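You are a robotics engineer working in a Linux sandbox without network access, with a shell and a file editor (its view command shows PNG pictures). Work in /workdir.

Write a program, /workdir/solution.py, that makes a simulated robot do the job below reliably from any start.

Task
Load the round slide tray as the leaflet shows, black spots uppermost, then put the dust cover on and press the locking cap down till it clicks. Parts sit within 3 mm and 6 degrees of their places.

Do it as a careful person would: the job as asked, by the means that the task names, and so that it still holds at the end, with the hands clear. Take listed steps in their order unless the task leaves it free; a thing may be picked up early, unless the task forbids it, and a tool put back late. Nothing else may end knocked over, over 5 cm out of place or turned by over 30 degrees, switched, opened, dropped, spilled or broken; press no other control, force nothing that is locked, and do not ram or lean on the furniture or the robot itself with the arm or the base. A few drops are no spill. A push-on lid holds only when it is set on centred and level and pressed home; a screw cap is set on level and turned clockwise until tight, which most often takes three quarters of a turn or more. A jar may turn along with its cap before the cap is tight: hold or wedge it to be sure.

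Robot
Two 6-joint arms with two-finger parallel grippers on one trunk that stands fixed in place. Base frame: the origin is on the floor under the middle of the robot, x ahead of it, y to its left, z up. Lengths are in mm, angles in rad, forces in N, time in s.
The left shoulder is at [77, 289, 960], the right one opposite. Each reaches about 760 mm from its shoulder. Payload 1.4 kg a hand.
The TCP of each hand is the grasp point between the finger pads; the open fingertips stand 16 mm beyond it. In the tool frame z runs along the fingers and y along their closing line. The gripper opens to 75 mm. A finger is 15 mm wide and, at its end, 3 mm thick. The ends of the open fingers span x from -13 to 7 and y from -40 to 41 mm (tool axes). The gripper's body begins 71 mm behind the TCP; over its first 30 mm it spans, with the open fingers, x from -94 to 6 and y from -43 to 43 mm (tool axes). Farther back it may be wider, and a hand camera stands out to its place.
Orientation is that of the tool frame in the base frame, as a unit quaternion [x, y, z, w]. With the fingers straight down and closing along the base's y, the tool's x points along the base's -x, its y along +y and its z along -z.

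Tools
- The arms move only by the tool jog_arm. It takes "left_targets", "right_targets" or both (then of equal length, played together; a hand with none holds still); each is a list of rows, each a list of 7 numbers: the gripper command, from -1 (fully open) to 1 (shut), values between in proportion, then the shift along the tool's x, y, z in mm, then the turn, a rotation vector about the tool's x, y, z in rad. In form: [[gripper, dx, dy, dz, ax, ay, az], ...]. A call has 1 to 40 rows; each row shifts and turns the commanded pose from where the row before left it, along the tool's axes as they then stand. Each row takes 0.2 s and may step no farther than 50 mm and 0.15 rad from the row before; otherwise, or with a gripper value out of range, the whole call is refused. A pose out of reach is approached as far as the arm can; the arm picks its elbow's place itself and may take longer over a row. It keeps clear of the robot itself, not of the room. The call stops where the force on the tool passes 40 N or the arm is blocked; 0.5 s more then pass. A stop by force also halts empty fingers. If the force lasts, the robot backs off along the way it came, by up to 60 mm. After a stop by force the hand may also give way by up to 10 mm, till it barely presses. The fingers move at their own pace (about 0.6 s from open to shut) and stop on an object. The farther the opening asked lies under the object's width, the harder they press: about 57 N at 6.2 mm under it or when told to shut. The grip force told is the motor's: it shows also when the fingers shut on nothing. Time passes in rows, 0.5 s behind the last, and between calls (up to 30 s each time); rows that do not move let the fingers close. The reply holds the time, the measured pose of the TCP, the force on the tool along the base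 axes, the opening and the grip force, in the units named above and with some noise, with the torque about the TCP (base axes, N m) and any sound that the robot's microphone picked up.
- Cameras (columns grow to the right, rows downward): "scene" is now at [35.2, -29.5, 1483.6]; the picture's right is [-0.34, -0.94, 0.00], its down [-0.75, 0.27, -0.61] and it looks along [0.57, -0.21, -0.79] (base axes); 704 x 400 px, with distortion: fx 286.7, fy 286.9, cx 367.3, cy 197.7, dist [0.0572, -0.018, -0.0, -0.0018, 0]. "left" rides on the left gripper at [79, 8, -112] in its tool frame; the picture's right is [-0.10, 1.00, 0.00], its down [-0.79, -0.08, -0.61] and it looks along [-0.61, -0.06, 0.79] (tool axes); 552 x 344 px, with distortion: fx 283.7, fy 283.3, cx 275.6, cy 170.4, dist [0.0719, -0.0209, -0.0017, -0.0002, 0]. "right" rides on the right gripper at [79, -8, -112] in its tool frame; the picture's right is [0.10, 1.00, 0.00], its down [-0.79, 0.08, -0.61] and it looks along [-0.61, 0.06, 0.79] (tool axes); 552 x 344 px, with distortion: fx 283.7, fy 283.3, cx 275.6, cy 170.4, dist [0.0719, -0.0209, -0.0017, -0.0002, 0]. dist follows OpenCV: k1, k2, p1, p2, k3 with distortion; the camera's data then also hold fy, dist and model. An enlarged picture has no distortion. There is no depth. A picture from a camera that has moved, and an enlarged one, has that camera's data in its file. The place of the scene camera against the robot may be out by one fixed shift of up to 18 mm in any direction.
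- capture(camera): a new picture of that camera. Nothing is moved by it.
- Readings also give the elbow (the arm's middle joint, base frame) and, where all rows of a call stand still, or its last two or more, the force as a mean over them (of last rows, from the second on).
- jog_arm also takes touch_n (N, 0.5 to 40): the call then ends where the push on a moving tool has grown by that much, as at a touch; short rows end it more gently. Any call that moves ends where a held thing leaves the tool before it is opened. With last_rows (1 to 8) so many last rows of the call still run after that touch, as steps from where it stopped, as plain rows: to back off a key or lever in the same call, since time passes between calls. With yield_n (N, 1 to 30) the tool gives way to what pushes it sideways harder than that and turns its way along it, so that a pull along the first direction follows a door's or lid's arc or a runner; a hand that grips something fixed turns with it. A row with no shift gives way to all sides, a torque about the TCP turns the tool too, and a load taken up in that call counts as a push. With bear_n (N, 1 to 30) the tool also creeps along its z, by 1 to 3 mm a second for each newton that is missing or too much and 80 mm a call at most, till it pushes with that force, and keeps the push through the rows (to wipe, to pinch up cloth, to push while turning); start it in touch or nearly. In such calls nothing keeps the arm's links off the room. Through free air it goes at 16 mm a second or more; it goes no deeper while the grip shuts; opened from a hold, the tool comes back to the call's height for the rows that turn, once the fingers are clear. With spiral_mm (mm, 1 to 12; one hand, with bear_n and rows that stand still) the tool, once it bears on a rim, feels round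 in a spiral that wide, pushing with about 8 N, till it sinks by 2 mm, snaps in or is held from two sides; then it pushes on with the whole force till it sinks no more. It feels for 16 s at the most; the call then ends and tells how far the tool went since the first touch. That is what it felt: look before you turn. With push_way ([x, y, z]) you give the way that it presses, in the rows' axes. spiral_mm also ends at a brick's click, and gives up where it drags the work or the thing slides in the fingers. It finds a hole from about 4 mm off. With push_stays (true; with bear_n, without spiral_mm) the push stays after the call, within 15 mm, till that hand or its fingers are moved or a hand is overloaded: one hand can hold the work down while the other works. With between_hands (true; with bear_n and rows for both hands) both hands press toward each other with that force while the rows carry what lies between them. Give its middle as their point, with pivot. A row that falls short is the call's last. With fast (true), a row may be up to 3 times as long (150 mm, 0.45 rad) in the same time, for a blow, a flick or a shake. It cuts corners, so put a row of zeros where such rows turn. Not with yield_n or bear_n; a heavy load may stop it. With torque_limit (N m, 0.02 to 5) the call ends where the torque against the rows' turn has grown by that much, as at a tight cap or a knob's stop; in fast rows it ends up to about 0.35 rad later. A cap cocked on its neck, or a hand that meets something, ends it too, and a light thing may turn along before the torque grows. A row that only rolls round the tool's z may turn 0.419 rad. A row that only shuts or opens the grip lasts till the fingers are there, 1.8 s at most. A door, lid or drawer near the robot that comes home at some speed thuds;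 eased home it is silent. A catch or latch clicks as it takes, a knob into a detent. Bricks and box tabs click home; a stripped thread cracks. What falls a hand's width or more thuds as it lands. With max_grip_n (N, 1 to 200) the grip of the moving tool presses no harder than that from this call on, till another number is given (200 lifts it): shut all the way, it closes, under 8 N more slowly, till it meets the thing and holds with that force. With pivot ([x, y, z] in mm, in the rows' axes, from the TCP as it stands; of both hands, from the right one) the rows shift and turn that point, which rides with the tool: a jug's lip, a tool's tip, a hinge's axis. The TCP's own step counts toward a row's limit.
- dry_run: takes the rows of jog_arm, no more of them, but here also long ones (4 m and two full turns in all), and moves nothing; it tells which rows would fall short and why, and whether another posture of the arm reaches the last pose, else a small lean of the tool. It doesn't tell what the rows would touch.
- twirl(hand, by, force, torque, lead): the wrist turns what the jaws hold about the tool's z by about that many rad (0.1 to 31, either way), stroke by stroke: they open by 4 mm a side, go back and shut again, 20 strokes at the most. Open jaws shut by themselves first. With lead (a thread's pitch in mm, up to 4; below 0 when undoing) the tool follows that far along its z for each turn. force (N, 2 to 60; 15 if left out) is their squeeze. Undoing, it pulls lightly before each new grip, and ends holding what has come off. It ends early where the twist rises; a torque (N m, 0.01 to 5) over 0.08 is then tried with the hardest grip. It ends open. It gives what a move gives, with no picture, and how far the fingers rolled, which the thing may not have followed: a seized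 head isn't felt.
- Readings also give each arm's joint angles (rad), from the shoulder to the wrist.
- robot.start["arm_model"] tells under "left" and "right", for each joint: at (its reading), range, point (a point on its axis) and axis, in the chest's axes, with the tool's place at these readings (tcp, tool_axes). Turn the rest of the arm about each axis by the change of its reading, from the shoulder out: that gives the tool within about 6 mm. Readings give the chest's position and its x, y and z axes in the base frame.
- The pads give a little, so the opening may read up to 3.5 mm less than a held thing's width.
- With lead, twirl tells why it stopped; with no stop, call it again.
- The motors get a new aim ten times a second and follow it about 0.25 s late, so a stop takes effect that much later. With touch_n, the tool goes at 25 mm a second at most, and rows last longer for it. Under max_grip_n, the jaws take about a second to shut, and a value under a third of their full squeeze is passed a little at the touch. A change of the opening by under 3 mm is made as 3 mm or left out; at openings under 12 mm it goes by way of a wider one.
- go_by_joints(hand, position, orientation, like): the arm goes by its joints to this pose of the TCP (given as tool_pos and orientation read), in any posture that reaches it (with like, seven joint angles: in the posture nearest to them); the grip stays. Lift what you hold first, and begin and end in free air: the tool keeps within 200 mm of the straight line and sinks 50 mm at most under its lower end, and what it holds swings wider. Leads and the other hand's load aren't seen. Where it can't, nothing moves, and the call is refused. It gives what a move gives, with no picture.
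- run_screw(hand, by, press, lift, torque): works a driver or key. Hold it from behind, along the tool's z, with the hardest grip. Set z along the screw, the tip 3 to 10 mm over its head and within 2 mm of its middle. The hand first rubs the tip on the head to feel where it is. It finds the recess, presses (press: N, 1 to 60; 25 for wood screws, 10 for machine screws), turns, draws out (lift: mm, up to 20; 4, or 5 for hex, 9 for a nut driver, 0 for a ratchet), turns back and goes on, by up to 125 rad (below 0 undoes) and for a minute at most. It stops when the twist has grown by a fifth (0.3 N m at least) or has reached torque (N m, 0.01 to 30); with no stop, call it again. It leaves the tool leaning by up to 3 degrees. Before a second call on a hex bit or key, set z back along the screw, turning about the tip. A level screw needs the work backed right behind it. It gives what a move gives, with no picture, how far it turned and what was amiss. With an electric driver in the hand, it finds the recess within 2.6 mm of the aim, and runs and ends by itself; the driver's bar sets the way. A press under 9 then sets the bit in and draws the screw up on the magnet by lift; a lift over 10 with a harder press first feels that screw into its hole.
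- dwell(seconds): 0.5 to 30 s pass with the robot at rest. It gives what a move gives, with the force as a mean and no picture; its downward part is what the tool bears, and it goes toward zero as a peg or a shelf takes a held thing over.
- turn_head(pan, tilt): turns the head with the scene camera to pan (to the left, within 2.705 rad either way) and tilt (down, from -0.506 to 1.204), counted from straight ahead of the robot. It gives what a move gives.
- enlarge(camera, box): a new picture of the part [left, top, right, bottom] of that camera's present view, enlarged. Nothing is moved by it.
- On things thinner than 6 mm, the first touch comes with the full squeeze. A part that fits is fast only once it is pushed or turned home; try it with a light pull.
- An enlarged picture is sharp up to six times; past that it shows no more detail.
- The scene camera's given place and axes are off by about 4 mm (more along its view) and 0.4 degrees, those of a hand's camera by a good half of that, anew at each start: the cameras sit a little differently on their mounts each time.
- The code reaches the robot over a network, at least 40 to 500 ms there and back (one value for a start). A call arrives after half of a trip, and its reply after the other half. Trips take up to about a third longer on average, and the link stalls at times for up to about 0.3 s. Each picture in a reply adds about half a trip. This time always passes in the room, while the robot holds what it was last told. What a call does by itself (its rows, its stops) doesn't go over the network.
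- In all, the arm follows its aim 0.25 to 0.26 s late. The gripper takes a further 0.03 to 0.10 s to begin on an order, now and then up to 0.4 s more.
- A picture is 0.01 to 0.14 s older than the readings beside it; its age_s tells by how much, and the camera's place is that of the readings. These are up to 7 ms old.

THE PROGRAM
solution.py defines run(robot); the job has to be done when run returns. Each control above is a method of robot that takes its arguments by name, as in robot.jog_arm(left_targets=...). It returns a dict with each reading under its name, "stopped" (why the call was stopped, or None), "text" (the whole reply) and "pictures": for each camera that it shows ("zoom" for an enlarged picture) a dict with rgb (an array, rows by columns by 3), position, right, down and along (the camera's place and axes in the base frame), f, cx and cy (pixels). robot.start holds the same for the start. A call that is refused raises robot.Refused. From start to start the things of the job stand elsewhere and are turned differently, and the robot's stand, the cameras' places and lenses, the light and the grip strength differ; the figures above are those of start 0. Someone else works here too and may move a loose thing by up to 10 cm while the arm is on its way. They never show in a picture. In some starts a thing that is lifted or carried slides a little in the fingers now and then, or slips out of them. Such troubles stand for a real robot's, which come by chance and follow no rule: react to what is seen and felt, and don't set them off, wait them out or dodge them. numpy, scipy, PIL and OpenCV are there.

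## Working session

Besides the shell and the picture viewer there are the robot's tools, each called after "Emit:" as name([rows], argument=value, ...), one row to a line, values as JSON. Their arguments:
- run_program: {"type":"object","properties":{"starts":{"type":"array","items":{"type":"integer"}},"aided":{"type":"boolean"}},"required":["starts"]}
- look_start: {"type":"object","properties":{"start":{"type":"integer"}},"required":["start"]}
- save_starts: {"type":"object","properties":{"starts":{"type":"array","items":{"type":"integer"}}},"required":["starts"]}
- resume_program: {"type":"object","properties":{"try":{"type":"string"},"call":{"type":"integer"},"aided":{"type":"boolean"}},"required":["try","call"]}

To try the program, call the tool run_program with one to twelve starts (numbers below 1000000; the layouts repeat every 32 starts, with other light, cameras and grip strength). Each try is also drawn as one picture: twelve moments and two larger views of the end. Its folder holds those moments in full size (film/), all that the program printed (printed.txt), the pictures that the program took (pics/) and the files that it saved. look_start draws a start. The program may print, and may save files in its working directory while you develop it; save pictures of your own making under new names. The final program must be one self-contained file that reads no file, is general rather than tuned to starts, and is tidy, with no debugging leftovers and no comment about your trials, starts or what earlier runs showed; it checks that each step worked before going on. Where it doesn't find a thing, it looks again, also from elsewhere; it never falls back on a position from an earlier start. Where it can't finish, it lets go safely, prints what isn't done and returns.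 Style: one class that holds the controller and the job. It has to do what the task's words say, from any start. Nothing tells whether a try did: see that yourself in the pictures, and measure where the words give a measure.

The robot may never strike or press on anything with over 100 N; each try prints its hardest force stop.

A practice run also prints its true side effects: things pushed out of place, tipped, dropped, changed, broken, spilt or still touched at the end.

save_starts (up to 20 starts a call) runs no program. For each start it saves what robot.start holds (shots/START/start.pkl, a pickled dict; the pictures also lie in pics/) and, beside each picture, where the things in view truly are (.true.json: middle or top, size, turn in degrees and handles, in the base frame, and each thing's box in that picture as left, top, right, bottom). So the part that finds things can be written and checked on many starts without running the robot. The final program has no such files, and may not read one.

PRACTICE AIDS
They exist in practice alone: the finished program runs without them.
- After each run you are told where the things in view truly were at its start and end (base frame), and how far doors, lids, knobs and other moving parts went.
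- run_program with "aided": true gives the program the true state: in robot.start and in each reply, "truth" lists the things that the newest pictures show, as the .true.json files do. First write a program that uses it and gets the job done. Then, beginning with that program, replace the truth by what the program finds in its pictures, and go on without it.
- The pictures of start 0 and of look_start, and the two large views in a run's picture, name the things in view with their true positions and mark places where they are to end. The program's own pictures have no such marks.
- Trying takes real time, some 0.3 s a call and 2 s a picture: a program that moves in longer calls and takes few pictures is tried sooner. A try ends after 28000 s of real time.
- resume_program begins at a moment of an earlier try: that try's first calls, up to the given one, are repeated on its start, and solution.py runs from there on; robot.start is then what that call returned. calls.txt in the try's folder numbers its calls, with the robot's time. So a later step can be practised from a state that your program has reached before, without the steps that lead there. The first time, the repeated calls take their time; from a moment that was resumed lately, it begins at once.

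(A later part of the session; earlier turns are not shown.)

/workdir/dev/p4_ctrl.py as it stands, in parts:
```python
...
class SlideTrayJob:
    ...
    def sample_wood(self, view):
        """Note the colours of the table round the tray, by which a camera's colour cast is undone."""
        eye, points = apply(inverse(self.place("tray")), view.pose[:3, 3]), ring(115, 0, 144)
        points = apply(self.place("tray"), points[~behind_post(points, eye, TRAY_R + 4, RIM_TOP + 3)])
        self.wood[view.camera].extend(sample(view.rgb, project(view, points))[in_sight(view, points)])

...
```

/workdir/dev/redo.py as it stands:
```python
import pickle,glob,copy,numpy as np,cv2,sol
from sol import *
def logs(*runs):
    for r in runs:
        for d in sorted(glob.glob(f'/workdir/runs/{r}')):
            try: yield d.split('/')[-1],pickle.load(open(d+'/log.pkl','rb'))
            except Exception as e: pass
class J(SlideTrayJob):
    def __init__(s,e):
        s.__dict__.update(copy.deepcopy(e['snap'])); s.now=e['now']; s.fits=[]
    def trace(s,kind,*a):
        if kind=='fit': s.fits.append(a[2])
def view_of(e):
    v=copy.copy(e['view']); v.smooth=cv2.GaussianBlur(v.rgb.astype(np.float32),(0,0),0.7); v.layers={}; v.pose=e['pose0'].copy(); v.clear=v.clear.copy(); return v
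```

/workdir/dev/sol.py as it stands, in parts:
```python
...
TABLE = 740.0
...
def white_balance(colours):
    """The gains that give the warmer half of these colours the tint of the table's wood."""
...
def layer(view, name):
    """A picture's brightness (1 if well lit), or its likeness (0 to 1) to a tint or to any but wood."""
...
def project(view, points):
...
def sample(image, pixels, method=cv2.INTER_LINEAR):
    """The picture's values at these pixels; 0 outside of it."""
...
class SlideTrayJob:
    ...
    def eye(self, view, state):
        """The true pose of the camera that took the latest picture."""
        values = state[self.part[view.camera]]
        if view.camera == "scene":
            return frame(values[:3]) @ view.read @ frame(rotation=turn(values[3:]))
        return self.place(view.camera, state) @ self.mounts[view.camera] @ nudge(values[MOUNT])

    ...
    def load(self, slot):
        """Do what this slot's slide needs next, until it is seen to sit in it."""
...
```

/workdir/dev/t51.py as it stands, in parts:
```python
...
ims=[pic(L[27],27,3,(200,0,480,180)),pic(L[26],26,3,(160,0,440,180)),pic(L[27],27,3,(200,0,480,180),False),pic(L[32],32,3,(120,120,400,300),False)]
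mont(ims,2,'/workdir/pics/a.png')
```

Emit:
run_program(starts=[192,224,288,294,198,230,33,987654])

```text
start 192: the program ran to its end; ended at 95 s after 47 calls; force stops 0; side effects: none; picture: runs/070_start192/film.png
truly, at the start (base frame, mm): round slide tray middle [635.0, -96.0, 784.0], turned -56.0 degrees; blue slide middle [429.0, 7.0, 771.0], turned -60.0 degrees; yellow slide middle [375.0, 101.0, 771.0], turned -60.0 degrees; red slide middle [465.0, -55.0, 771.0], turned -60.0 degrees; white slide middle [339.0, 163.0, 771.0], turned -60.0 degrees; green slide middle [393.0, 69.0, 771.0], turned -60.0 degrees; orange slide middle [447.0, -24.0, 771.0], turned -60.0 degrees; purple slide middle [357.0, 132.0, 771.0], turned -60.0 degrees; pink slide middle [411.0, 38.0, 771.0], turned -60.0 degrees; dust cover middle [799.0, -282.0, 757.0], turned 28.0 degrees; locking cap middle [533.0, -191.0, 750.0], turned 95.0 degrees; slide sorter middle [402.0, 54.0, 751.0], turned -60.0 degrees; slide leaflet middle [570.0, 330.0, 873.0], turned -51.0 degrees; front cover middle [145.0, 470.0, 756.0], turned -45.0 degrees
truly, at the end (base frame, mm): round slide tray middle [635.0, -96.0, 784.0], turned -56.0 degrees; blue slide middle [429.0, 7.0, 771.0], turned -60.0 degrees; yellow slide middle [375.0, 101.0, 771.0], turned -60.0 degrees; red slide middle [465.0, -55.0, 771.0], turned -60.0 degrees; white slide middle [339.0, 163.0, 771.0], turned -60.0 degrees; green slide middle [393.0, 69.0, 771.0], turned -60.0 degrees; orange slide middle [447.0, -24.0, 771.0], turned -60.0 degrees; purple slide middle [357.0, 132.0, 771.0], turned -60.0 degrees; pink slide middle [411.0, 38.0, 771.0], turned -60.0 degrees; dust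 cover middle [700.0, -283.0, 757.0], turned 28.0 degrees; locking cap middle [533.0, -191.0, 750.0], turned 95.0 degrees; blue ticket pad middle [206.0, 532.0, 758.0], turned -45.0 degrees; front cover middle [145.0, 470.0, 756.0], turned -45.0 degrees; ribbed board middle [85.0, 530.0, 747.0], turned -45.0 degrees; box leaflet middle [220.0, 750.0, 873.0], turned 135.0 degrees

start 224: the program ran to its end; ended at 96 s after 49 calls; force stops 0; side effects: none; picture: runs/070_start224/film.png
truly, at the start (base frame, mm): round slide tray middle [635.0, -96.0, 784.0], turned -56.0 degrees; blue slide middle [429.0, 7.0, 771.0], turned -60.0 degrees; yellow slide middle [375.0, 101.0, 771.0], turned -60.0 degrees; red slide middle [465.0, -55.0, 771.0], turned -60.0 degrees; white slide middle [339.0, 163.0, 771.0], turned -60.0 degrees; green slide middle [393.0, 69.0, 771.0], turned -60.0 degrees; orange slide middle [447.0, -24.0, 771.0], turned -60.0 degrees; purple slide middle [357.0, 132.0, 771.0], turned -60.0 degrees; pink slide middle [411.0, 38.0, 771.0], turned -60.0 degrees; dust cover middle [799.0, -282.0, 757.0], turned 28.0 degrees; locking cap middle [533.0, -191.0, 750.0], turned 95.0 degrees; slide sorter middle [402.0, 54.0, 751.0], turned -60.0 degrees; slide leaflet middle [570.0, 330.0, 873.0], turned -51.0 degrees
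truly, at the end (base frame, mm): round slide tray middle [635.0, -96.0, 784.0], turned -56.0 degrees; blue slide middle [429.0, 7.0, 771.0], turned -60.0 degrees; yellow slide middle [375.0, 101.0, 771.0], turned -60.0 degrees; red slide middle [465.0, -55.0, 771.0], turned -60.0 degrees; white slide middle [339.0, 163.0, 771.0], turned -60.0 degrees; green slide middle [393.0, 69.0, 771.0], turned -60.0 degrees; orange slide middle [447.0, -24.0, 771.0], turned -60.0 degrees; purple slide middle [357.0, 132.0, 771.0], turned -60.0 degrees; pink slide middle [411.0, 38.0, 771.0], turned -60.0 degrees; dust cover middle [698.0, -283.0, 757.0], turned 28.0 degrees; locking cap middle [533.0, -191.0, 750.0], turned 95.0 degrees; blue ticket pad middle [206.0, 532.0, 758.0], turned -45.0 degrees; front cover middle [145.0, 470.0, 756.0], turned -45.0 degrees; ribbed board middle [85.0, 530.0, 747.0], turned -45.0 degrees; box leaflet middle [220.0, 750.0, 873.0], turned 135.0 degrees

start 288: the program ran to its end; ended at 166 s after 124 calls; force stops 0; side effects: talk cover on the floor; picture: runs/070_start288/film.png
truly, at the start (base frame, mm): round slide tray middle [635.0, -96.0, 784.0], turned -56.0 degrees; blue slide middle [429.0, 7.0, 771.0], turned -60.0 degrees; yellow slide middle [375.0, 101.0, 771.0], turned -60.0 degrees; red slide middle [465.0, -55.0, 771.0], turned -60.0 degrees; white slide middle [339.0, 163.0, 771.0], turned -60.0 degrees; green slide middle [393.0, 69.0, 771.0], turned -60.0 degrees; orange slide middle [447.0, -24.0, 771.0], turned -60.0 degrees; purple slide middle [357.0, 132.0, 771.0], turned -60.0 degrees; pink slide middle [411.0, 38.0, 771.0], turned -60.0 degrees; dust cover middle [799.0, -282.0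, 757.0], turned 28.0 degrees; locking cap middle [533.0, -191.0, 750.0], turned 95.0 degrees; slide sorter middle [402.0, 54.0, 751.0], turned -60.0 degrees; slide leaflet middle [570.0, 330.0, 873.0], turned -51.0 degrees; front cover middle [145.0, 470.0, 756.0], turned -45.0 degrees; blue ticket pad middle [206.0, 532.0, 758.0], turned -45.0 degrees
truly, at the end (base frame, mm): round slide tray middle [635.0, -96.0, 784.0], turned -56.0 degrees; blue slide middle [429.0, 7.0, 771.0], turned -60.0 degrees; yellow slide middle [375.0, 101.0, 771.0], turned -60.0 degrees; red slide middle [465.0, -55.0, 771.0], turned -60.0 degrees; white slide middle [339.0, 163.0, 771.0], turned -60.0 degrees; green slide middle [393.0, 69.0, 771.0], turned -60.0 degrees; orange slide middle [447.0, -24.0, 771.0], turned -60.0 degrees; purple slide middle [357.0, 132.0, 771.0], turned -60.0 degrees; pink slide middle [411.0, 38.0, 771.0], turned -60.0 degrees; dust cover middle [512.0, -344.0, 10.0], turned -113.0 degrees; locking cap middle [533.0, -191.0, 750.0], turned 95.0 degrees; blue ticket pad middle [206.0, 532.0, 758.0], turned -45.0 degrees; front cover middle [145.0, 470.0, 756.0], turned -45.0 degrees; ribbed board middle [85.0, 530.0, 747.0], turned -45.0 degrees; box leaflet middle [220.0, 750.0, 873.0], turned 135.0 degrees
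w(thing, ways, plan[0])
    ~~~~~~~~~^^^^^^^^^^^^^^^^^^^^^^
  File "/workdir/dev/sol.py", line 1408, in draw
    self.find(thing)
    ~~~~~~~~~^^^^^^^
  File "/workdir/dev/sol.py", line 1048, in find
    raise RuntimeError(f"the {name_of(thing)} was not found")
RuntimeError: the cover was not found

start 294: the program ran to its end; ended at 87 s after 47 calls; force stops 0; side effects: none; picture: runs/070_start294/film.png
truly, at the start (base frame, mm): round slide tray middle [620.0, -76.0, 784.0], turned -60.0 degrees; blue slide middle [453.0, 91.0, 771.0], turned -50.0 degrees; yellow slide middle [383.0, 174.0, 771.0], turned -50.0 degrees; red slide middle [499.0, 36.0, 771.0], turned -50.0 degrees; white slide middle [336.0, 229.0, 771.0], turned -50.0 degrees; green slide middle [406.0, 146.0, 771.0], turned -50.0 degrees; orange slide middle [476.0, 64.0, 771.0], turned -50.0 degrees; purple slide middle [360.0, 201.0, 771.0], turned -50.0 degrees; pink slide middle [429.0, 119.0, 771.0], turned -50.0 degrees; dust cover middle [795.0, -302.0, 757.0], turned 2.0 degrees; locking cap middle [538.0, -207.0, 750.0], turned -89.0 degrees; slide sorter middle [418.0, 133.0, 751.0], turned -50.0 degrees; slide leaflet middle [555.0, 335.0, 873.0], turned -42.0 degrees
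truly, at the end (base frame, mm): round slide tray middle [620.0, -76.0, 784.0], turned -60.0 degrees; blue slide middle [453.0, 91.0, 771.0], turned -50.0 degrees; yellow slide middle [383.0, 174.0, 771.0], turned -50.0 degrees; red slide middle [499.0, 36.0, 771.0], turned -50.0 degrees; white slide middle [336.0, 229.0, 771.0], turned -50.0 degrees; green slide middle [406.0, 146.0, 771.0], turned -50.0 degrees; orange slide middle [476.0, 64.0, 771.0], turned -50.0 degrees; purple slide middle [360.0, 201.0, 771.0], turned -50.0 degrees; pink slide middle [429.0, 119.0, 771.0], turned -50.0 degrees; dust cover middle [707.0, -301.0, 757.0], turned 2.0 degrees; locking cap middle [538.0, -207.0, 750.0], turned -89.0 degrees; blue ticket pad middle [136.0, 532.0, 758.0], turned -45.0 degrees; box leaflet middle [149.0, 750.0, 873.0], turned 135.0 degrees; ribbed board middle [14.0, 530.0, 747.0], turned -45.0 degrees; slide leaflet middle [555.0, 335.0, 873.0], turned -42.0 degrees

start 198: the program ran to its end; ended at 108 s after 50 calls; force stops 0; side effects: none; picture: runs/070_start198/film.png
truly, at the start (base frame, mm): round slide tray middle [620.0, -76.0, 784.0], turned -60.0 degrees; blue slide middle [453.0, 91.0, 771.0], turned -50.0 degrees; yellow slide middle [383.0, 174.0, 771.0], turned -50.0 degrees; red slide middle [499.0, 36.0, 771.0], turned -50.0 degrees; white slide middle [336.0, 229.0, 771.0], turned -50.0 degrees; green slide middle [406.0, 146.0, 771.0], turned -50.0 degrees; orange slide middle [476.0, 64.0, 771.0], turned -50.0 degrees; purple slide middle [360.0, 201.0, 771.0], turned -50.0 degrees; pink slide middle [429.0, 119.0, 771.0], turned -50.0 degrees; dust cover middle [795.0, -302.0, 757.0], turned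 2.0 degrees; locking cap middle [538.0, -207.0, 750.0], turned -89.0 degrees; slide sorter middle [418.0, 133.0, 751.0], turned -50.0 degrees; slide leaflet middle [555.0, 335.0, 873.0], turned -42.0 degrees
truly, at the end (base frame, mm): round slide tray middle [620.0, -76.0, 784.0], turned -60.0 degrees; blue slide middle [453.0, 91.0, 771.0], turned -50.0 degrees; yellow slide middle [383.0, 174.0, 771.0], turned -50.0 degrees; red slide middle [499.0, 36.0, 771.0], turned -50.0 degrees; white slide middle [336.0, 229.0, 771.0], turned -50.0 degrees; green slide middle [406.0, 146.0, 771.0], turned -50.0 degrees; orange slide middle [476.0, 64.0, 771.0], turned -50.0 degrees; purple slide middle [360.0, 201.0, 771.0], turned -50.0 degrees; pink slide middle [429.0, 119.0, 771.0], turned -50.0 degrees; dust cover middle [705.0, -300.0, 757.0], turned 2.0 degrees; locking cap middle [538.0, -207.0, 750.0], turned -89.0 degrees; blue ticket pad middle [136.0, 532.0, 758.0], turned -45.0 degrees; box leaflet middle [149.0, 750.0, 873.0], turned 135.0 degrees; ribbed board middle [14.0, 530.0, 747.0], turned -45.0 degrees; slide leaflet middle [555.0, 335.0, 873.0], turned -42.0 degrees

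start 230: the program ran to its end; ended at 130 s after 65 calls; force stops 0; side effects: none; picture: runs/070_start230/film.png
truly, at the start (base frame, mm): round slide tray middle [620.0, -76.0, 784.0], turned -60.0 degrees; blue slide middle [453.0, 91.0, 771.0], turned -50.0 degrees; yellow slide middle [383.0, 174.0, 771.0], turned -50.0 degrees; red slide middle [499.0, 36.0, 771.0], turned -50.0 degrees; white slide middle [336.0, 229.0, 771.0], turned -50.0 degrees; green slide middle [406.0, 146.0, 771.0], turned -50.0 degrees; orange slide middle [476.0, 64.0, 771.0], turned -50.0 degrees; purple slide middle [360.0, 201.0, 771.0], turned -50.0 degrees; pink slide middle [429.0, 119.0, 771.0], turned -50.0 degrees; dust cover middle [795.0, -302.0, 757.0], turned 2.0 degrees; locking cap middle [538.0, -207.0, 750.0], turned -89.0 degrees; slide sorter middle [418.0, 133.0, 751.0], turned -50.0 degrees; slide leaflet middle [555.0, 335.0, 873.0], turned -42.0 degrees
truly, at the end (base frame, mm): round slide tray middle [620.0, -76.0, 784.0], turned -60.0 degrees; blue slide middle [453.0, 91.0, 771.0], turned -50.0 degrees; yellow slide middle [383.0, 174.0, 771.0], turned -50.0 degrees; red slide middle [499.0, 36.0, 771.0], turned -50.0 degrees; white slide middle [336.0, 229.0, 771.0], turned -50.0 degrees; green slide middle [406.0, 146.0, 771.0], turned -50.0 degrees; orange slide middle [476.0, 64.0, 771.0], turned -50.0 degrees; purple slide middle [360.0, 201.0, 771.0], turned -50.0 degrees; pink slide middle [429.0, 119.0, 771.0], turned -50.0 degrees; dust cover middle [617.0, -299.0, 757.0], turned 2.0 degrees; locking cap middle [538.0, -207.0, 750.0], turned -89.0 degrees; blue ticket pad middle [136.0, 532.0, 758.0], turned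 -45.0 degrees; box leaflet middle [149.0, 750.0, 873.0], turned 135.0 degrees; ribbed board middle [14.0, 530.0, 747.0], turned -45.0 degrees; slide leaflet middle [555.0, 335.0, 873.0], turned -42.0 degrees

start 33: the program ran to its end; ended at 89 s after 52 calls; force stops 0; side effects: none; picture: runs/070_start33/film.png
truly, at the start (base frame, mm): round slide tray middle [574.0, -101.0, 784.0], turned 41.0 degrees; blue slide middle [369.0, 0.0, 771.0], turned -66.0 degrees; yellow slide middle [325.0, 98.0, 771.0], turned -66.0 degrees; red slide middle [398.0, -66.0, 771.0], turned -66.0 degrees; white slide middle [296.0, 164.0, 771.0], turned -66.0 degrees; green slide middle [340.0, 66.0, 771.0], turned -66.0 degrees; orange slide middle [384.0, -33.0, 771.0], turned -66.0 degrees; purple slide middle [310.0, 131.0, 771.0], turned -66.0 degrees; pink slide middle [354.0, 33.0, 771.0], turned -66.0 degrees; dust cover middle [757.0, -277.0, 757.0], turned -42.0 degrees; locking cap middle [484.0, -193.0, 750.0], turned 30.0 degrees; slide sorter middle [347.0, 49.0, 751.0], turned -66.0 degrees; slide leaflet middle [534.0, 285.0, 873.0], turned -49.0 degrees
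truly, at the end (base frame, mm): round slide tray middle [574.0, -101.0, 784.0], turned 41.0 degrees; blue slide middle [369.0, 0.0, 771.0], turned -66.0 degrees; yellow slide middle [325.0, 98.0, 771.0], turned -66.0 degrees; red slide middle [398.0, -66.0, 771.0], turned -66.0 degrees; white slide middle [296.0, 164.0, 771.0], turned -66.0 degrees; green slide middle [340.0, 66.0, 771.0], turned -66.0 degrees; orange slide middle [384.0, -33.0, 771.0], turned -66.0 degrees; purple slide middle [310.0, 131.0, 771.0], turned -66.0 degrees; pink slide middle [354.0, 33.0, 771.0], turned -66.0 degrees; dust cover middle [647.0, -280.0, 757.0], turned -42.0 degrees; locking cap middle [484.0, -193.0, 750.0], turned 30.0 degrees; blue ticket pad middle [136.0, 532.0, 758.0], turned -45.0 degrees; box leaflet middle [149.0, 750.0, 873.0], turned 135.0 degrees; ribbed board middle [14.0, 530.0, 747.0], turned -45.0 degrees

start 987654: the program ran to its end; ended at 92 s after 47 calls; force stops 0; side effects: none; picture: runs/070_start987654/film.png
truly, at the start (base frame, mm): round slide tray middle [620.0, -76.0, 784.0], turned -60.0 degrees; blue slide middle [453.0, 91.0, 771.0], turned -50.0 degrees; yellow slide middle [383.0, 174.0, 771.0], turned -50.0 degrees; red slide middle [499.0, 36.0, 771.0], turned -50.0 degrees; white slide middle [336.0, 229.0, 771.0], turned -50.0 degrees; green slide middle [406.0, 146.0, 771.0], turned -50.0 degrees; orange slide middle [476.0, 64.0, 771.0], turned -50.0 degrees; purple slide middle [360.0, 201.0, 771.0], turned -50.0 degrees; pink slide middle [429.0, 119.0, 771.0], turned -50.0 degrees; dust cover middle [795.0, -302.0, 757.0], turned 2.0 degrees; locking cap middle [538.0, -207.0, 750.0],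 turned -89.0 degrees; slide sorter middle [418.0, 133.0, 751.0], turned -50.0 degrees; slide leaflet middle [555.0, 335.0, 873.0], turned -42.0 degrees; front cover middle [74.0, 470.0, 756.0], turned -45.0 degrees
truly, at the end (base frame, mm): round slide tray middle [620.0, -76.0, 784.0], turned -60.0 degrees; blue slide middle [453.0, 91.0, 771.0], turned -50.0 degrees; yellow slide middle [383.0, 174.0, 771.0], turned -50.0 degrees; red slide middle [499.0, 36.0, 771.0], turned -50.0 degrees; white slide middle [336.0, 229.0, 771.0], turned -50.0 degrees; green slide middle [406.0, 146.0, 771.0], turned -50.0 degrees; orange slide middle [476.0, 64.0, 771.0], turned -50.0 degrees; purple slide middle [360.0, 201.0, 771.0], turned -50.0 degrees; pink slide middle [429.0, 119.0, 771.0], turned -50.0 degrees; dust cover middle [695.0, -298.0, 757.0], turned 2.0 degrees; locking cap middle [538.0, -207.0, 750.0], turned -89.0 degrees; blue ticket pad middle [136.0, 532.0, 758.0], turned -45.0 degrees; box leaflet middle [149.0, 750.0, 873.0], turned 135.0 degrees; ribbed board middle [14.0, 530.0, 747.0], turned -45.0 degrees
```

```bash
cd /workdir; for d in runs/070_*; do echo == $d; sed -n '/MARK cover/,$p' $d/trace.txt | grep -v "settle\|^left\|^right\|^scene\|find cover" | cut -c1-150; done
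```

```text
== runs/070_start192
[31] t=57.4 MARK cover
#16 right cover n=66 share=0.80 [-2.5 -1.6 -1.5] [-0.1  0.4 -2.6]
[33] t=63.8 draw in right 743.5 52.0 [-110.    -2.7    0. ]
#17 right cover n=43 share=0.90 [-3.   0.3 -3.2] [-0.4  0.4  0.4]
#19 scene cover n=87 share=0.91 [-7.8  4.8  0. ] [ 0.   0.1 -2.3]
[44] t=92.8 drag done 646.65
cpu 4.337226673 clock 92.8 calls 47 pics 23
== runs/070_start198
[31] t=64.4 MARK cover
#16 right cover n=72 share=0.84 [-0.8 -0.1 -3.2] [-0.3  0.6  0.1]
[33] t=70.9 draw in right 735.08 52.0 [-110.     1.8    0. ]
#17 right cover n=41 share=0.89 [-2.2 -0.9 -1.1] [-0.3  0.1  0.1]
#19 scene cover n=92 share=0.98 [-10.2  -0.8   0.1] [ 0.  -0.1  2.2]
[47] t=105.0 drag done 645.36
cpu 4.302336835999999 clock 105.0 calls 50 pics 23
== runs/070_start224
[31] t=57.1 MARK cover
#16 right cover n=66 share=0.82 [-3.3 -0.3 -1.8] [-0.3  0.2 -4. ]
[33] t=63.5 draw in right 748.86 52.0 [-110.   -3.    0.]
#17 right cover n=39 share=0.83 [-0.3 -1.2 -1. ] [-0.3  0.3  0. ]
#19 scene cover n=78 share=0.82 [-8.3  5.7  0.1] [ 0.1 -0.1 -0.2]
[46] t=94.2 drag done 649.96
cpu 4.626232543 clock 94.2 calls 49 pics 23
== runs/070_start230
[31] t=60.0 MARK cover
#16 right cover n=69 share=0.81 [-1.  -2.6 -3.2] [-0.5  0.7 -1.1]
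[33] t=66.0 draw in right 738.93 52.0 [-110.     1.3    0. ]
#17 right cover n=44 share=0.92 [-1.4  0.3 -1.7] [-0.3  0.3  0.1]
#19 scene cover n=90 share=0.95 [-4.5  7.2  0.2] [-0.1 -0.1 -2.4]
[44] t=94.9 drag done 671.02
#20 right cover n=63 share=0.89 [-0.   0.1 -1. ] [-0.3 -0.1  0.2]
[47] t=101.9 drag right cover 50.0 [ 4. -0. 29.] 671.0 [-110.     1.1   -0. ]
[52] t=109.8 gripped cover 41.0
[53] t=110.7 gripped cover 41.0
[54] t=115.7 gone [-107.8    0.5    0. ] [4.0, -0.7, 0.0]
[55] t=117.1 gone [-110.2    0.9    0. ] [4.7, -0.3, 0.4]
#22 scene cover n=80 share=0.85 [-1.7  8.1  0.3] [-0.1  0.  -2.6]
cpu 4.734446802 clock 128.2 calls 65 pics 26
== runs/070_start288
[31] t=50.6 MARK cover
#16 right cover n=70 share=0.85 [-3.3 -1.9 -1.2] [-0.4  0.2 -2.8]
[33] t=56.2 draw in right 752.0 52.0 [-110.    -3.2    0. ]
#17 right cover n=41 share=0.87 [-3.1 -0.7 -3.5] [-0.3  0.5  0.3]
#19 scene cover n=91 share=0.97 [-7.   7.6  0.1] [ 0.   0.  -1.8]
[44] t=82.8 drag done 666.99
#20 right cover n=65 share=0.93 [ 1.5  0.4 -0.5] [-0.3 -0.1  0.1]
[47] t=89.2 drag right cover 50.0 [ 4.   0.1 29. ] 667.49 [-105.3  -31.6   -0. ]
[52] t=95.7 gripped cover 39.0
[53] t=96.5 gripped cover 39.0
[54] t=101.3 gone [-102.4  -28.8    0. ] [2.3, 0.6, 0.7]
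[55] t=102.4 gone [-105.6  -31.2    0. ] [2.5, 0.5, -0.2]
   TEXT 58 heard: thud, thud
#22 scene cover n=18 share=0.19 [-23.7  33.8  -0.1] [-0.  0.  0.]
#22 scene cover n=13 share=0.14 [  6.5 -10.    0. ] [-0.  0. -0.]
#22 scene cover n=11 share=0.11 [-21.5 -34.2  -0. ] [-0.  0. -0.]
#23 scene cover n=10 share=0.15 [-70.6  71.3  -0.1] [0.  0.  0.1]
#23 scene cover n=18 share=0.26 [-59.8  11.9  -0.1] [-0.  0.  0.]
#23 scene cover n=15 share=0.22 [-95.   22.5  -0.2] [-0.  0.  0.]
#24 scene cover n=8 share=0.09 [-55.8  72.3  -0.1] [-0.  0.  0.]
#24 scene cover n=0 share=0.00 [0. 0. 0.] [0. 0. 0.]
#24 scene cover n=0 share=0.00 [0. 0. 0.] [0. 0. 0.]
#25 scene cover n=0 share=0.00 [0. 0. 0.] [0. 0. 0.]
#25 scene cover n=0 share=0.00 [0. 0. 0.] [0. 0. 0.]
#25 scene cover n=0 share=0.00 [0. 0. 0.] [0. 0. 0.]
#27 scene cover n=22 share=0.26 [-46.3  11.2  -0.2] [-0.  0.  0.]
#27 scene cover n=14 share=0.15 [  8.2 -10.    0. ] [ 0. -0. -0.]
#27 scene cover n=16 share=0.17 [-65.8  12.8  -0.2] [-0. -0.  0.]
#28 scene cover n=14 share=0.15 [-43.2  75.6  -0.1] [-0.   0.   0.1]
#28 scene cover n=11 share=0.12 [-20.7 -34.8  -0. ] [ 0. -0. -0.]
#28 scene cover n=11 share=0.12 [-5.4  0.   0. ] [-0. -0. -0.]
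#29 scene cover n=11 share=0.12 [-53.9  73.1  -0.2] [-0.   0.   0.1]
#29 scene cover n=5 share=0.05 [-36.3 -22.8  -0.1] [-0.  -0.  -0.1]
#29 scene cover n=0 share=0.00 [0. 0. 0.] [0. 0. 0.]
#30 scene cover n=8 share=0.09 [-69.8   0.9  -0.1] [-0.  0. -0.]
#30 scene cover n=5 share=0.05 [-38.9 -17.4  -0.1] [-0.  -0.  -0.1]
#30 scene cover n=7 share=0.07 [-43.6 -34.9  -0. ] [-0.  -0.  -0.1]
#32 scene cover n=18 share=0.19 [-23.2  35.3  -0.1] [0. 0. 0.]
#32 scene cover n=10 share=0.11 [  8.  -14.4  -0.1] [ 0.  -0.  -0.1]
#32 scene cover n=17 share=0.18 [-63.7  39.7  -0.2] [0. 0. 0.]
#33 scene cover n=20 share=0.21 [-45.6   4.   -0.2] [-0.  0.  0.]
#33 scene cover n=13 share=0.14 [45.4 26.2  0.1] [0. 0. 0.]
#33 scene cover n=20 share=0.21 [-95.4  22.   -0.4] [0.  0.  0.1]
#34 scene cover n=0 share=0.00 [0. 0. 0.] [0. 0. 0.]
#34 scene cover n=0 share=0.00 [0. 0. 0.] [0. 0. 0.]
#34 scene cover n=0 share=0.00 [0. 0. 0.] [0. 0. 0.]
#35 scene cover n=0 share=0.00 [0. 0. 0.] [0. 0. 0.]
#35 scene cover n=8 share=0.08 [-97.8  41.8  -0.5] [ 0. -0.  0.]
#35 scene cover n=0 share=0.00 [0. 0. 0.] [0. 0. 0.]
#37 scene cover n=10 share=0.10 [56.1 32.2  0.2] [ 0. -0.  0.]
#37 scene cover n=9 share=0.10 [-20.6 -44.8  -0.1] [ 0.  -0.  -0.1]
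#37 scene cover n=10 share=0.11 [ 44.9 -20.6   0.1] [ 0.   0.  -0.1]
#38 scene cover n=17 share=0.18 [ 12.1 -12.5  -0.2] [-0.  0.  0.]
#38 scene cover n=17 share=0.18 [ 48.9 -14.5  -0. ] [-0.   0.1 -0.3]
#38 scene cover n=17 share=0.18 [29.4  1.6 -0.3] [-0.   0.  -0.1]
#39 scene cover n=13 share=0.14 [-17.2  45.3   0.2] [ 0.1 -0.1  0. ]
#39 scene cover n=14 share=0.15 [25.6 47.4 -0. ] [-0.   0.  -0.1]
#39 scene cover n=15 share=0.16 [ 3.3 32.6  0.1] [-0. -0. -0.]
#40 scene cover n=16 share=0.17 [ 11.1 -12.5  -0.2] [-0.1  0.  -0. ]
#40 scene cover n=16 share=0.17 [30.6  1.6 -0.2] [-0.   0.1  2.8]
#40 scene cover n=16 share=0.17 [ 19.5 -12.7  -0.3] [-0.1  0.1  0. ]
#42 scene cover n=13 share=0.14 [23.1 -1.9 -0. ] [-0.  0. -0.]
#42 scene cover n=13 share=0.14 [-20.5 -47.8  -0.2] [-0.   0.  -0.1]
#42 scene cover n=11 share=0.11 [-16.3  40.1  -0.1] [-0.   0.   0.1]
#43 scene cover n=18 share=0.19 [ 49.4 -18.5  -0.2] [-0.  -0.1 -0.1]
#43 scene cover n=18 share=0.19 [11.4 29.5 -0.1] [-0.  -0.1  0. ]
#43 scene cover n=15 share=0.16 [28.3  7.1 -0. ] [ 0.  0. -0.]
#44 scene cover n=10 share=0.19 [-41.9   7.9   0. ] [ 0.  -0.   0.1]
#44 scene cover n=10 share=0.20 [-17.2   6.8   0. ] [0. 0. 0.]
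#44 scene cover n=9 share=0.17 [-10.    5.8   0.1] [ 0. -0.  0.]
#45 scene cover n=15 share=0.16 [ 31.4 -23.7   0.1] [ 0.   0.  -0.1]
#45 scene cover n=16 share=0.17 [11.7  1.9  0.1] [ 0.  0. -0.]
#45 scene cover n=16 share=0.17 [  0.3 -15.8   0.2] [ 0. -0. -0.]
#47 scene cover n=12 share=0.13 [17.6 -5.9  0.1] [-0. -0. -0.]
#47 scene cover n=10 share=0.11 [11.3 -9.8  0. ] [-0.  0. -0.]
#47 scene cover n=12 share=0.13 [65.4 -5.9  0.2] [-0. -0. -0.]
#48 scene cover n=13 share=0.14 [  3.  -11.7  -0.1] [0.  0.1 0.1]
#48 scene cover n=15 share=0.16 [-2.2 17.   0.2] [ 0.1 -0.   0. ]
#48 scene cover n=19 share=0.20 [49.1 25.8  0.1] [-0.  -0.  -0.1]
#49 scene cover n=14 share=0.15 [10.6 12.4  0. ] [-0.  0. -0.]
#49 scene cover n=18 share=0.19 [ 9.8 57.6 -0. ] [-0. -0.  0.]
#49 scene cover n=15 share=0.16 [-35.   24.   -0.1] [ 0.1 -0.   0.1]
#50 scene cover n=18 share=0.19 [-19.8 -14.4  -0.2] [-0.  -0.   0.1]
#50 scene cover n=18 share=0.19 [12.2 27.7 -0.1] [-0. -0. -0.]
#50 scene cover n=14 share=0.15 [ 5.6 77.3 -0. ] [-0.  -0.   0.1]
#52 left cover n=0 share=0.00 [0. 0. 0.] [0. 0. 0.]
#52 left cover n=0 share=0.00 [0. 0. 0.] [0. 0. 0.]
#52 left cover n=5 share=0.05 [ 76.3 -47.9   9.5] [-0.4 -0.5 -0. ]
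#53 left cover n=0 share=0.00 [0. 0. 0.] [0. 0. 0.]
#53 left cover n=7 share=0.08 [ 97.4 -52.2  12.8] [-0.5 -0.9 -0. ]
#53 left cover n=8 share=0.10 [ 77.1 -77.3  15.2] [-0.5 -1.1 -0.1]
#54 left cover n=7 share=0.11 [  3.4 -26.9  -0.6] [ 0.2  0.  -0. ]
#54 left cover n=11 share=0.18 [-36.4   1.6   0.5] [-0.1  0.   0. ]
#54 left cover n=13 share=0.16 [-32.8  46.4  -3.5] [0.4 0.3 0.1]
#55 left cover n=8 share=0.08 [ 15.3 -40.8  -0.3] [ 0.  -0.  -0.1]
#55 left cover n=6 share=0.06 [ 45.  -11.2   0.7] [-0.1 -0.1  0.1]
#55 left cover n=6 share=0.10 [-24.2 -43.3   0.5] [-0.  -0.  -0.1]
#56 left cover n=9 share=0.14 [ 5.7 60.3 -1.2] [0.1 0.1 0.2]
#56 left cover n=8 share=0.08 [-49.9 -29.4  -2.8] [ 0.   0.2 -0.1]
#56 left cover n=0 share=0.00 [0. 0. 0.] [0. 0. 0.]
#58 left cover n=9 share=0.14 [ 50.8 -26.2  46.4] [-0.2 -2.8 -0.1]
#58 left cover n=10 share=0.14 [ 51.9 -26.7  45.4] [-0.2 -2.8 -0. ]
#58 left cover n=11 share=0.22 [ 54.6 -17.9  46.5] [-0.2 -2.7 -0. ]
#59 left cover n=11 share=0.16 [  2.9 -26.7  21.5] [-0.1 -1.2 -0.2]
#59 left cover n=13 share=0.18 [ 12.2 -10.5  16.7] [-0.1 -0.9 -0. ]
#59 left cover n=12 share=0.19 [21.4 -2.7 16.9] [-0.1 -0.9  0. ]
#60 left cover n=12 share=0.14 [23.1 -6.2 21.3] [-0.1 -1.2  0. ]
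#60 left cover n=11 share=0.16 [  8.8 -15.6  17.9] [-0.1 -1.  -0.1]
#60 left cover n=11 share=0.15 [ 55.2 -23.6  45.4] [-0.2 -2.8 -0. ]
#61 left cover n=40 share=0.42 [ -7.5  43.  -27.1] [0.2 2.3 0.2]
#61 left cover n=41 share=0.43 [-25.1  56.7 -28.7] [0.2 2.3 0.2]
#61 left cover n=12 share=0.21 [-40.4  -5.7 -20. ] [-0.   1.7 -0. ]
#63 right cover n=0 share=0.00 [0. 0. 0.] [0. 0. 0.]
#63 right cover n=0 share=0.00 [0. 0. 0.] [0. 0. 0.]
#63 right cover n=0 share=0.00 [0. 0. 0.] [0. 0. 0.]
#64 right cover n=7 share=0.08 [-26.3 -15.3  -0.6] [-0.   0.1 -0. ]
#64 right cover n=10 share=0.11 [ -5.9 -24.6  -0.2] [-0. -0. -0.]
#64 right cover n=9 share=0.10 [ 7.   3.3 -0.5] [-0.1  0.1  0. ]
#65 right cover n=0 share=0.00 [0. 0. 0.] [0. 0. 0.]
#65 right cover n=0 share=0.00 [0. 0. 0.] [0. 0. 0.]
#65 right cover n=0 share=0.00 [0. 0. 0.] [0. 0. 0.]
#66 right cover n=7 share=0.08 [21.  10.5  0.7] [ 0.  -0.1  0. ]
#66 right cover n=10 share=0.13 [54.7 74.   1.5] [ 0.  -0.1  0.1]
#66 right cover n=9 share=0.10 [-12.8   1.1  -0.1] [ 0. -0.  0.]
#68 right cover n=0 share=0.00 [0. 0. 0.] [0. 0. 0.]
#68 right cover n=7 share=0.08 [40.1 30.4 18. ] [ 0.  -1.2  0.1]
#68 right cover n=8 share=0.09 [12.8 45.5 10.2] [ 0.  -0.7  0.2]
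#69 right cover n=6 share=0.06 [-30.3  32.6  -3.8] [0.  0.3 0.1]
#69 right cover n=6 share=0.06 [-13.8 -11.7  -2. ] [-0.   0.2 -0. ]
#69 right cover n=0 share=0.00 [0. 0. 0.] [0. 0. 0.]
#70 right cover n=8 share=0.08 [-28.2  30.3  -4.3] [0.  0.3 0.1]
#70 right cover n=0 share=0.00 [0. 0. 0.] [0. 0. 0.]
#70 right cover n=6 share=0.06 [-38.1 -29.4  -6.9] [-0.   0.5 -0.1]
Traceback (most recent call last):
  File "/workdir/dev/wrap.py", line 64, in dev
    go(j)
    ~~^^^
  File "solution.py", line 4, in go
    j.persist(j.survey); j.mark('cover'); j.persist(j.draw_in); j.trace('drag done',j.distance('right','cover')); j.persist(j.draw_near,'cover'); j.le
                                                                                                                  ~~~~~~~~~^^^^^^^^^^^^^^^^^^^^^
  File "/workdir/dev/sol.py", line 1794, in persist
    return step(*details)
  File "/workdir/dev/sol.py", line 1444, in draw_near
    self.draw(thing, ways, plan[0])
    ~~~~~~~~~^^^^^^^^^^^^^^^^^^^^^^
  File "/workdir/dev/sol.py", line 1408, in draw
    self.find(thing)
    ~~~~~~~~~^^^^^^^
  File "/workdir/dev/sol.py", line 1048, in find
    raise RuntimeError(f"the {name_of(thing)} was not found")
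RuntimeError: the cover was not found
cpu 21.861022871000003 clock 165.3 calls 124 pics 74
== runs/070_start294
[31] t=53.5 MARK cover
#16 right cover n=69 share=0.80 [-0.8 -1.3 -2.1] [-0.   0.5 -0.3]
[33] t=59.0 draw in right 738.75 52.0 [-110.     1.5    0. ]
#17 right cover n=44 share=0.92 [-3.5  1.2 -2.6] [-0.3  0.3  0.9]
#19 scene cover n=90 share=0.96 [-8.7 -1.8  0.3] [-0.  -0.   0.4]
[44] t=86.0 drag done 651.38
cpu 3.9568717860000002 clock 86.0 calls 47 pics 23
== runs/070_start33
[31] t=56.4 MARK cover
[31] t=56.4 drag done 696.92
#16 right cover n=64 share=0.91 [-0.5 -1.5 -1.3] [-0.3  0.2  0.1]
[34] t=63.1 drag right cover 55.0 [ 4.   0.1 29. ] 696.92 [-110.    -3.2   -0. ]
[39] t=70.6 gripped cover 40.9
[40] t=71.5 gripped cover 40.9
[41] t=76.3 gone [-106.8   -2.8    0. ] [2.4, 0.4, 0.4]
[42] t=77.6 gone [-110.    -3.2    0. ] [2.0, 0.8, 0.1]
#18 scene cover n=84 share=0.89 [-6.2  1.1  0.1] [ 0.1  0.  -1.6]
cpu 4.241173766 clock 88.1 calls 52 pics 22
== runs/070_start987654
[31] t=56.1 MARK cover
#16 right cover n=82 share=0.91 [-3.7 -2.9 -1.7] [-0.4  0.3 -3.3]
[33] t=61.9 draw in right 738.84 52.0 [-110.     1.5    0. ]
#17 right cover n=44 share=0.92 [ 0.5 -0.9 -1.9] [-0.4  0.3  0.1]
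#19 scene cover n=89 share=0.94 [-9.1 -4.3  0.3] [-0.1  0.  -0.2]
[44] t=90.0 drag done 639.78
cpu 4.390564518 clock 90.0 calls 47 pics 23
```

View /workdir/pics/c.png

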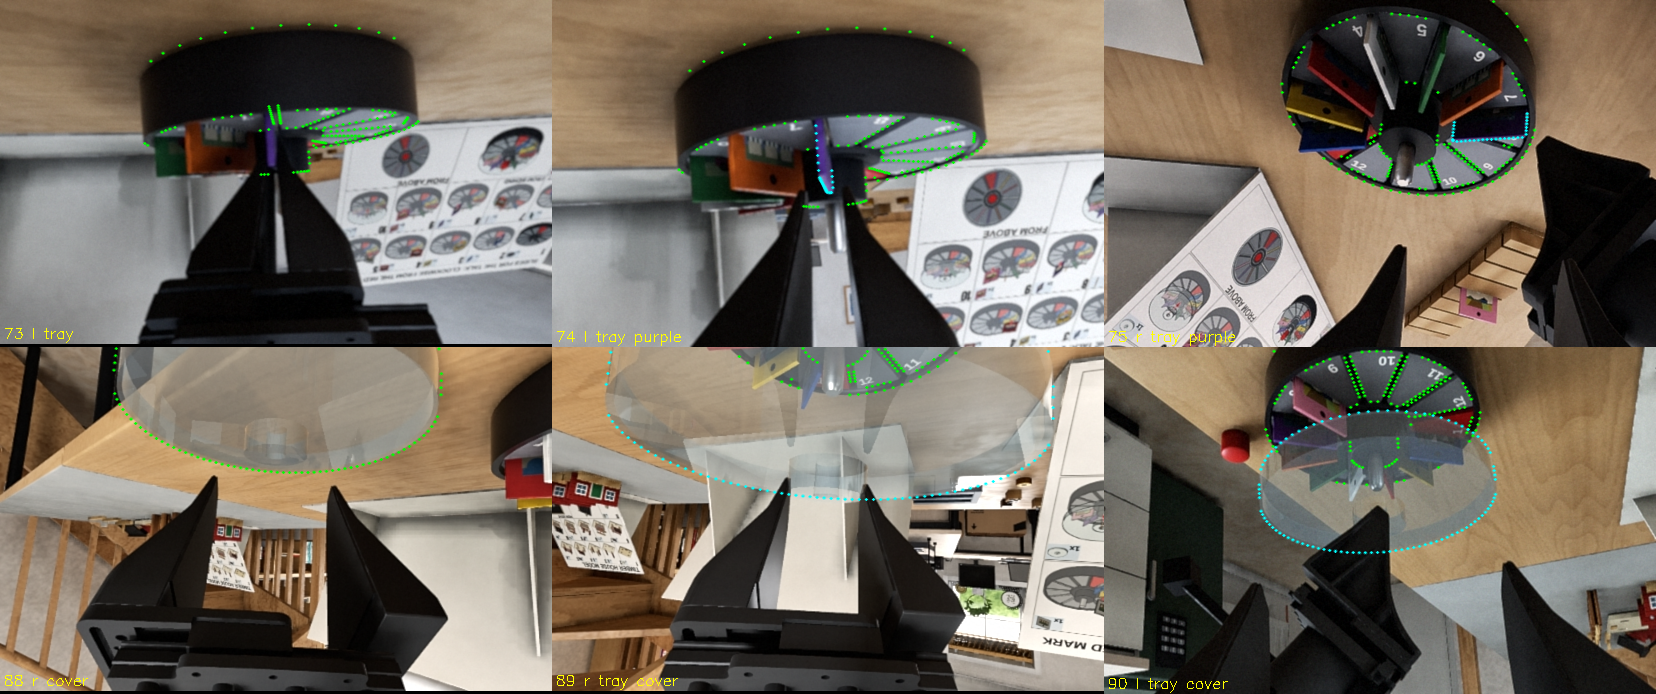

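```bash
cd /workdir/dev; cat > h3.py <<'EOF'
import os
os.environ['OMP_NUM_THREADS']='1'
from redo import *
import re
# collect one wide scene view (after the survey) per try
out={}
for d in sorted(glob.glob('/workdir/runs/0[2-7]*_start*')):
    st=int(d.split('start')[1])
    if st in out or not os.path.exists(d+'/log.pkl'): continue
    try: L=pickle.load(open(d+'/log.pkl','rb'))
    except Exception: continue
    idx=[i for i,e in enumerate(L[:24]) if e['view'].camera=='scene' and 'cap' in e['tag']]
    if not idx or idx[0]+1>=len(L): continue
    i=idx[0]; j=J(L[i+1]); j.wood={c:[] for c in ('left','right','scene')}
    if 'cap' not in j.carrier: continue
    for e in L[:i]:
        if e['view'].camera=='scene' and 'tray' in e['tag']: v=view_of(e); v.pose=j.eye(v,j.state); j.sample_wood(v)
    w=[k for k in range(i) if L[k]['view'].camera=='scene' and np.abs(L[k]['view'].dist).sum()>0][-1]
    v=view_of(L[w]); v.pose=j.eye(v,j.state); v.smooth=None
    out[st]=dict(view=v,snap=L[i+1]['snap'],now=L[i+1]['now'],wood=j.wood)
pickle.dump(out,open('/workdir/dev/wide.pkl','wb')); print(len(out),sorted({s%32 for s in out}))
EOF
python3 h3.py
cat > h4.py <<'EOF'
from redo import *
import sys
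W=pickle.load(open('wide.pkl','rb')); seen=set(); tiles=[]
for st,e in sorted(W.items()):
    if st%32 in seen: continue
    seen.add(st%32); j=J(e); v=e['view']; v.smooth=cv2.GaussianBlur(v.rgb.astype(np.float32),(0,0),0.7)*white_balance(e['wood']['scene']); v.layers={}
    g=np.stack(np.meshgrid(np.arange(1100,0,-6.),np.arange(800,-800,-6.),[TABLE],indexing='ij'),-1)[:,:,0]
    p=project(v,g); a=np.clip(sample(v.smooth,p),0,255).astype(np.uint8); b=(sample(layer(v,'wood'),p)*255).astype(np.uint8)
    t=np.hstack([a[...,::-1],cv2.applyColorMap(b,cv2.COLORMAP_JET)]); cv2.putText(t,str(st),(3,14),0,.5,(0,255,255)); tiles.append(t)
tiles+= [0*tiles[0]]*(-len(tiles)%4)
cv2.imwrite('/workdir/pics/a.png',np.vstack([np.hstack(tiles[i:i+4]) for i in range(0,len(tiles),4)]))
EOF
python3 h4.py
```

```text
65 [0, 1, 2, 3, 4, 5, 6, 7, 8, 9, 10, 11, 12, 13, 14, 15, 16, 17, 18, 19, 20, 21, 22, 23]
```

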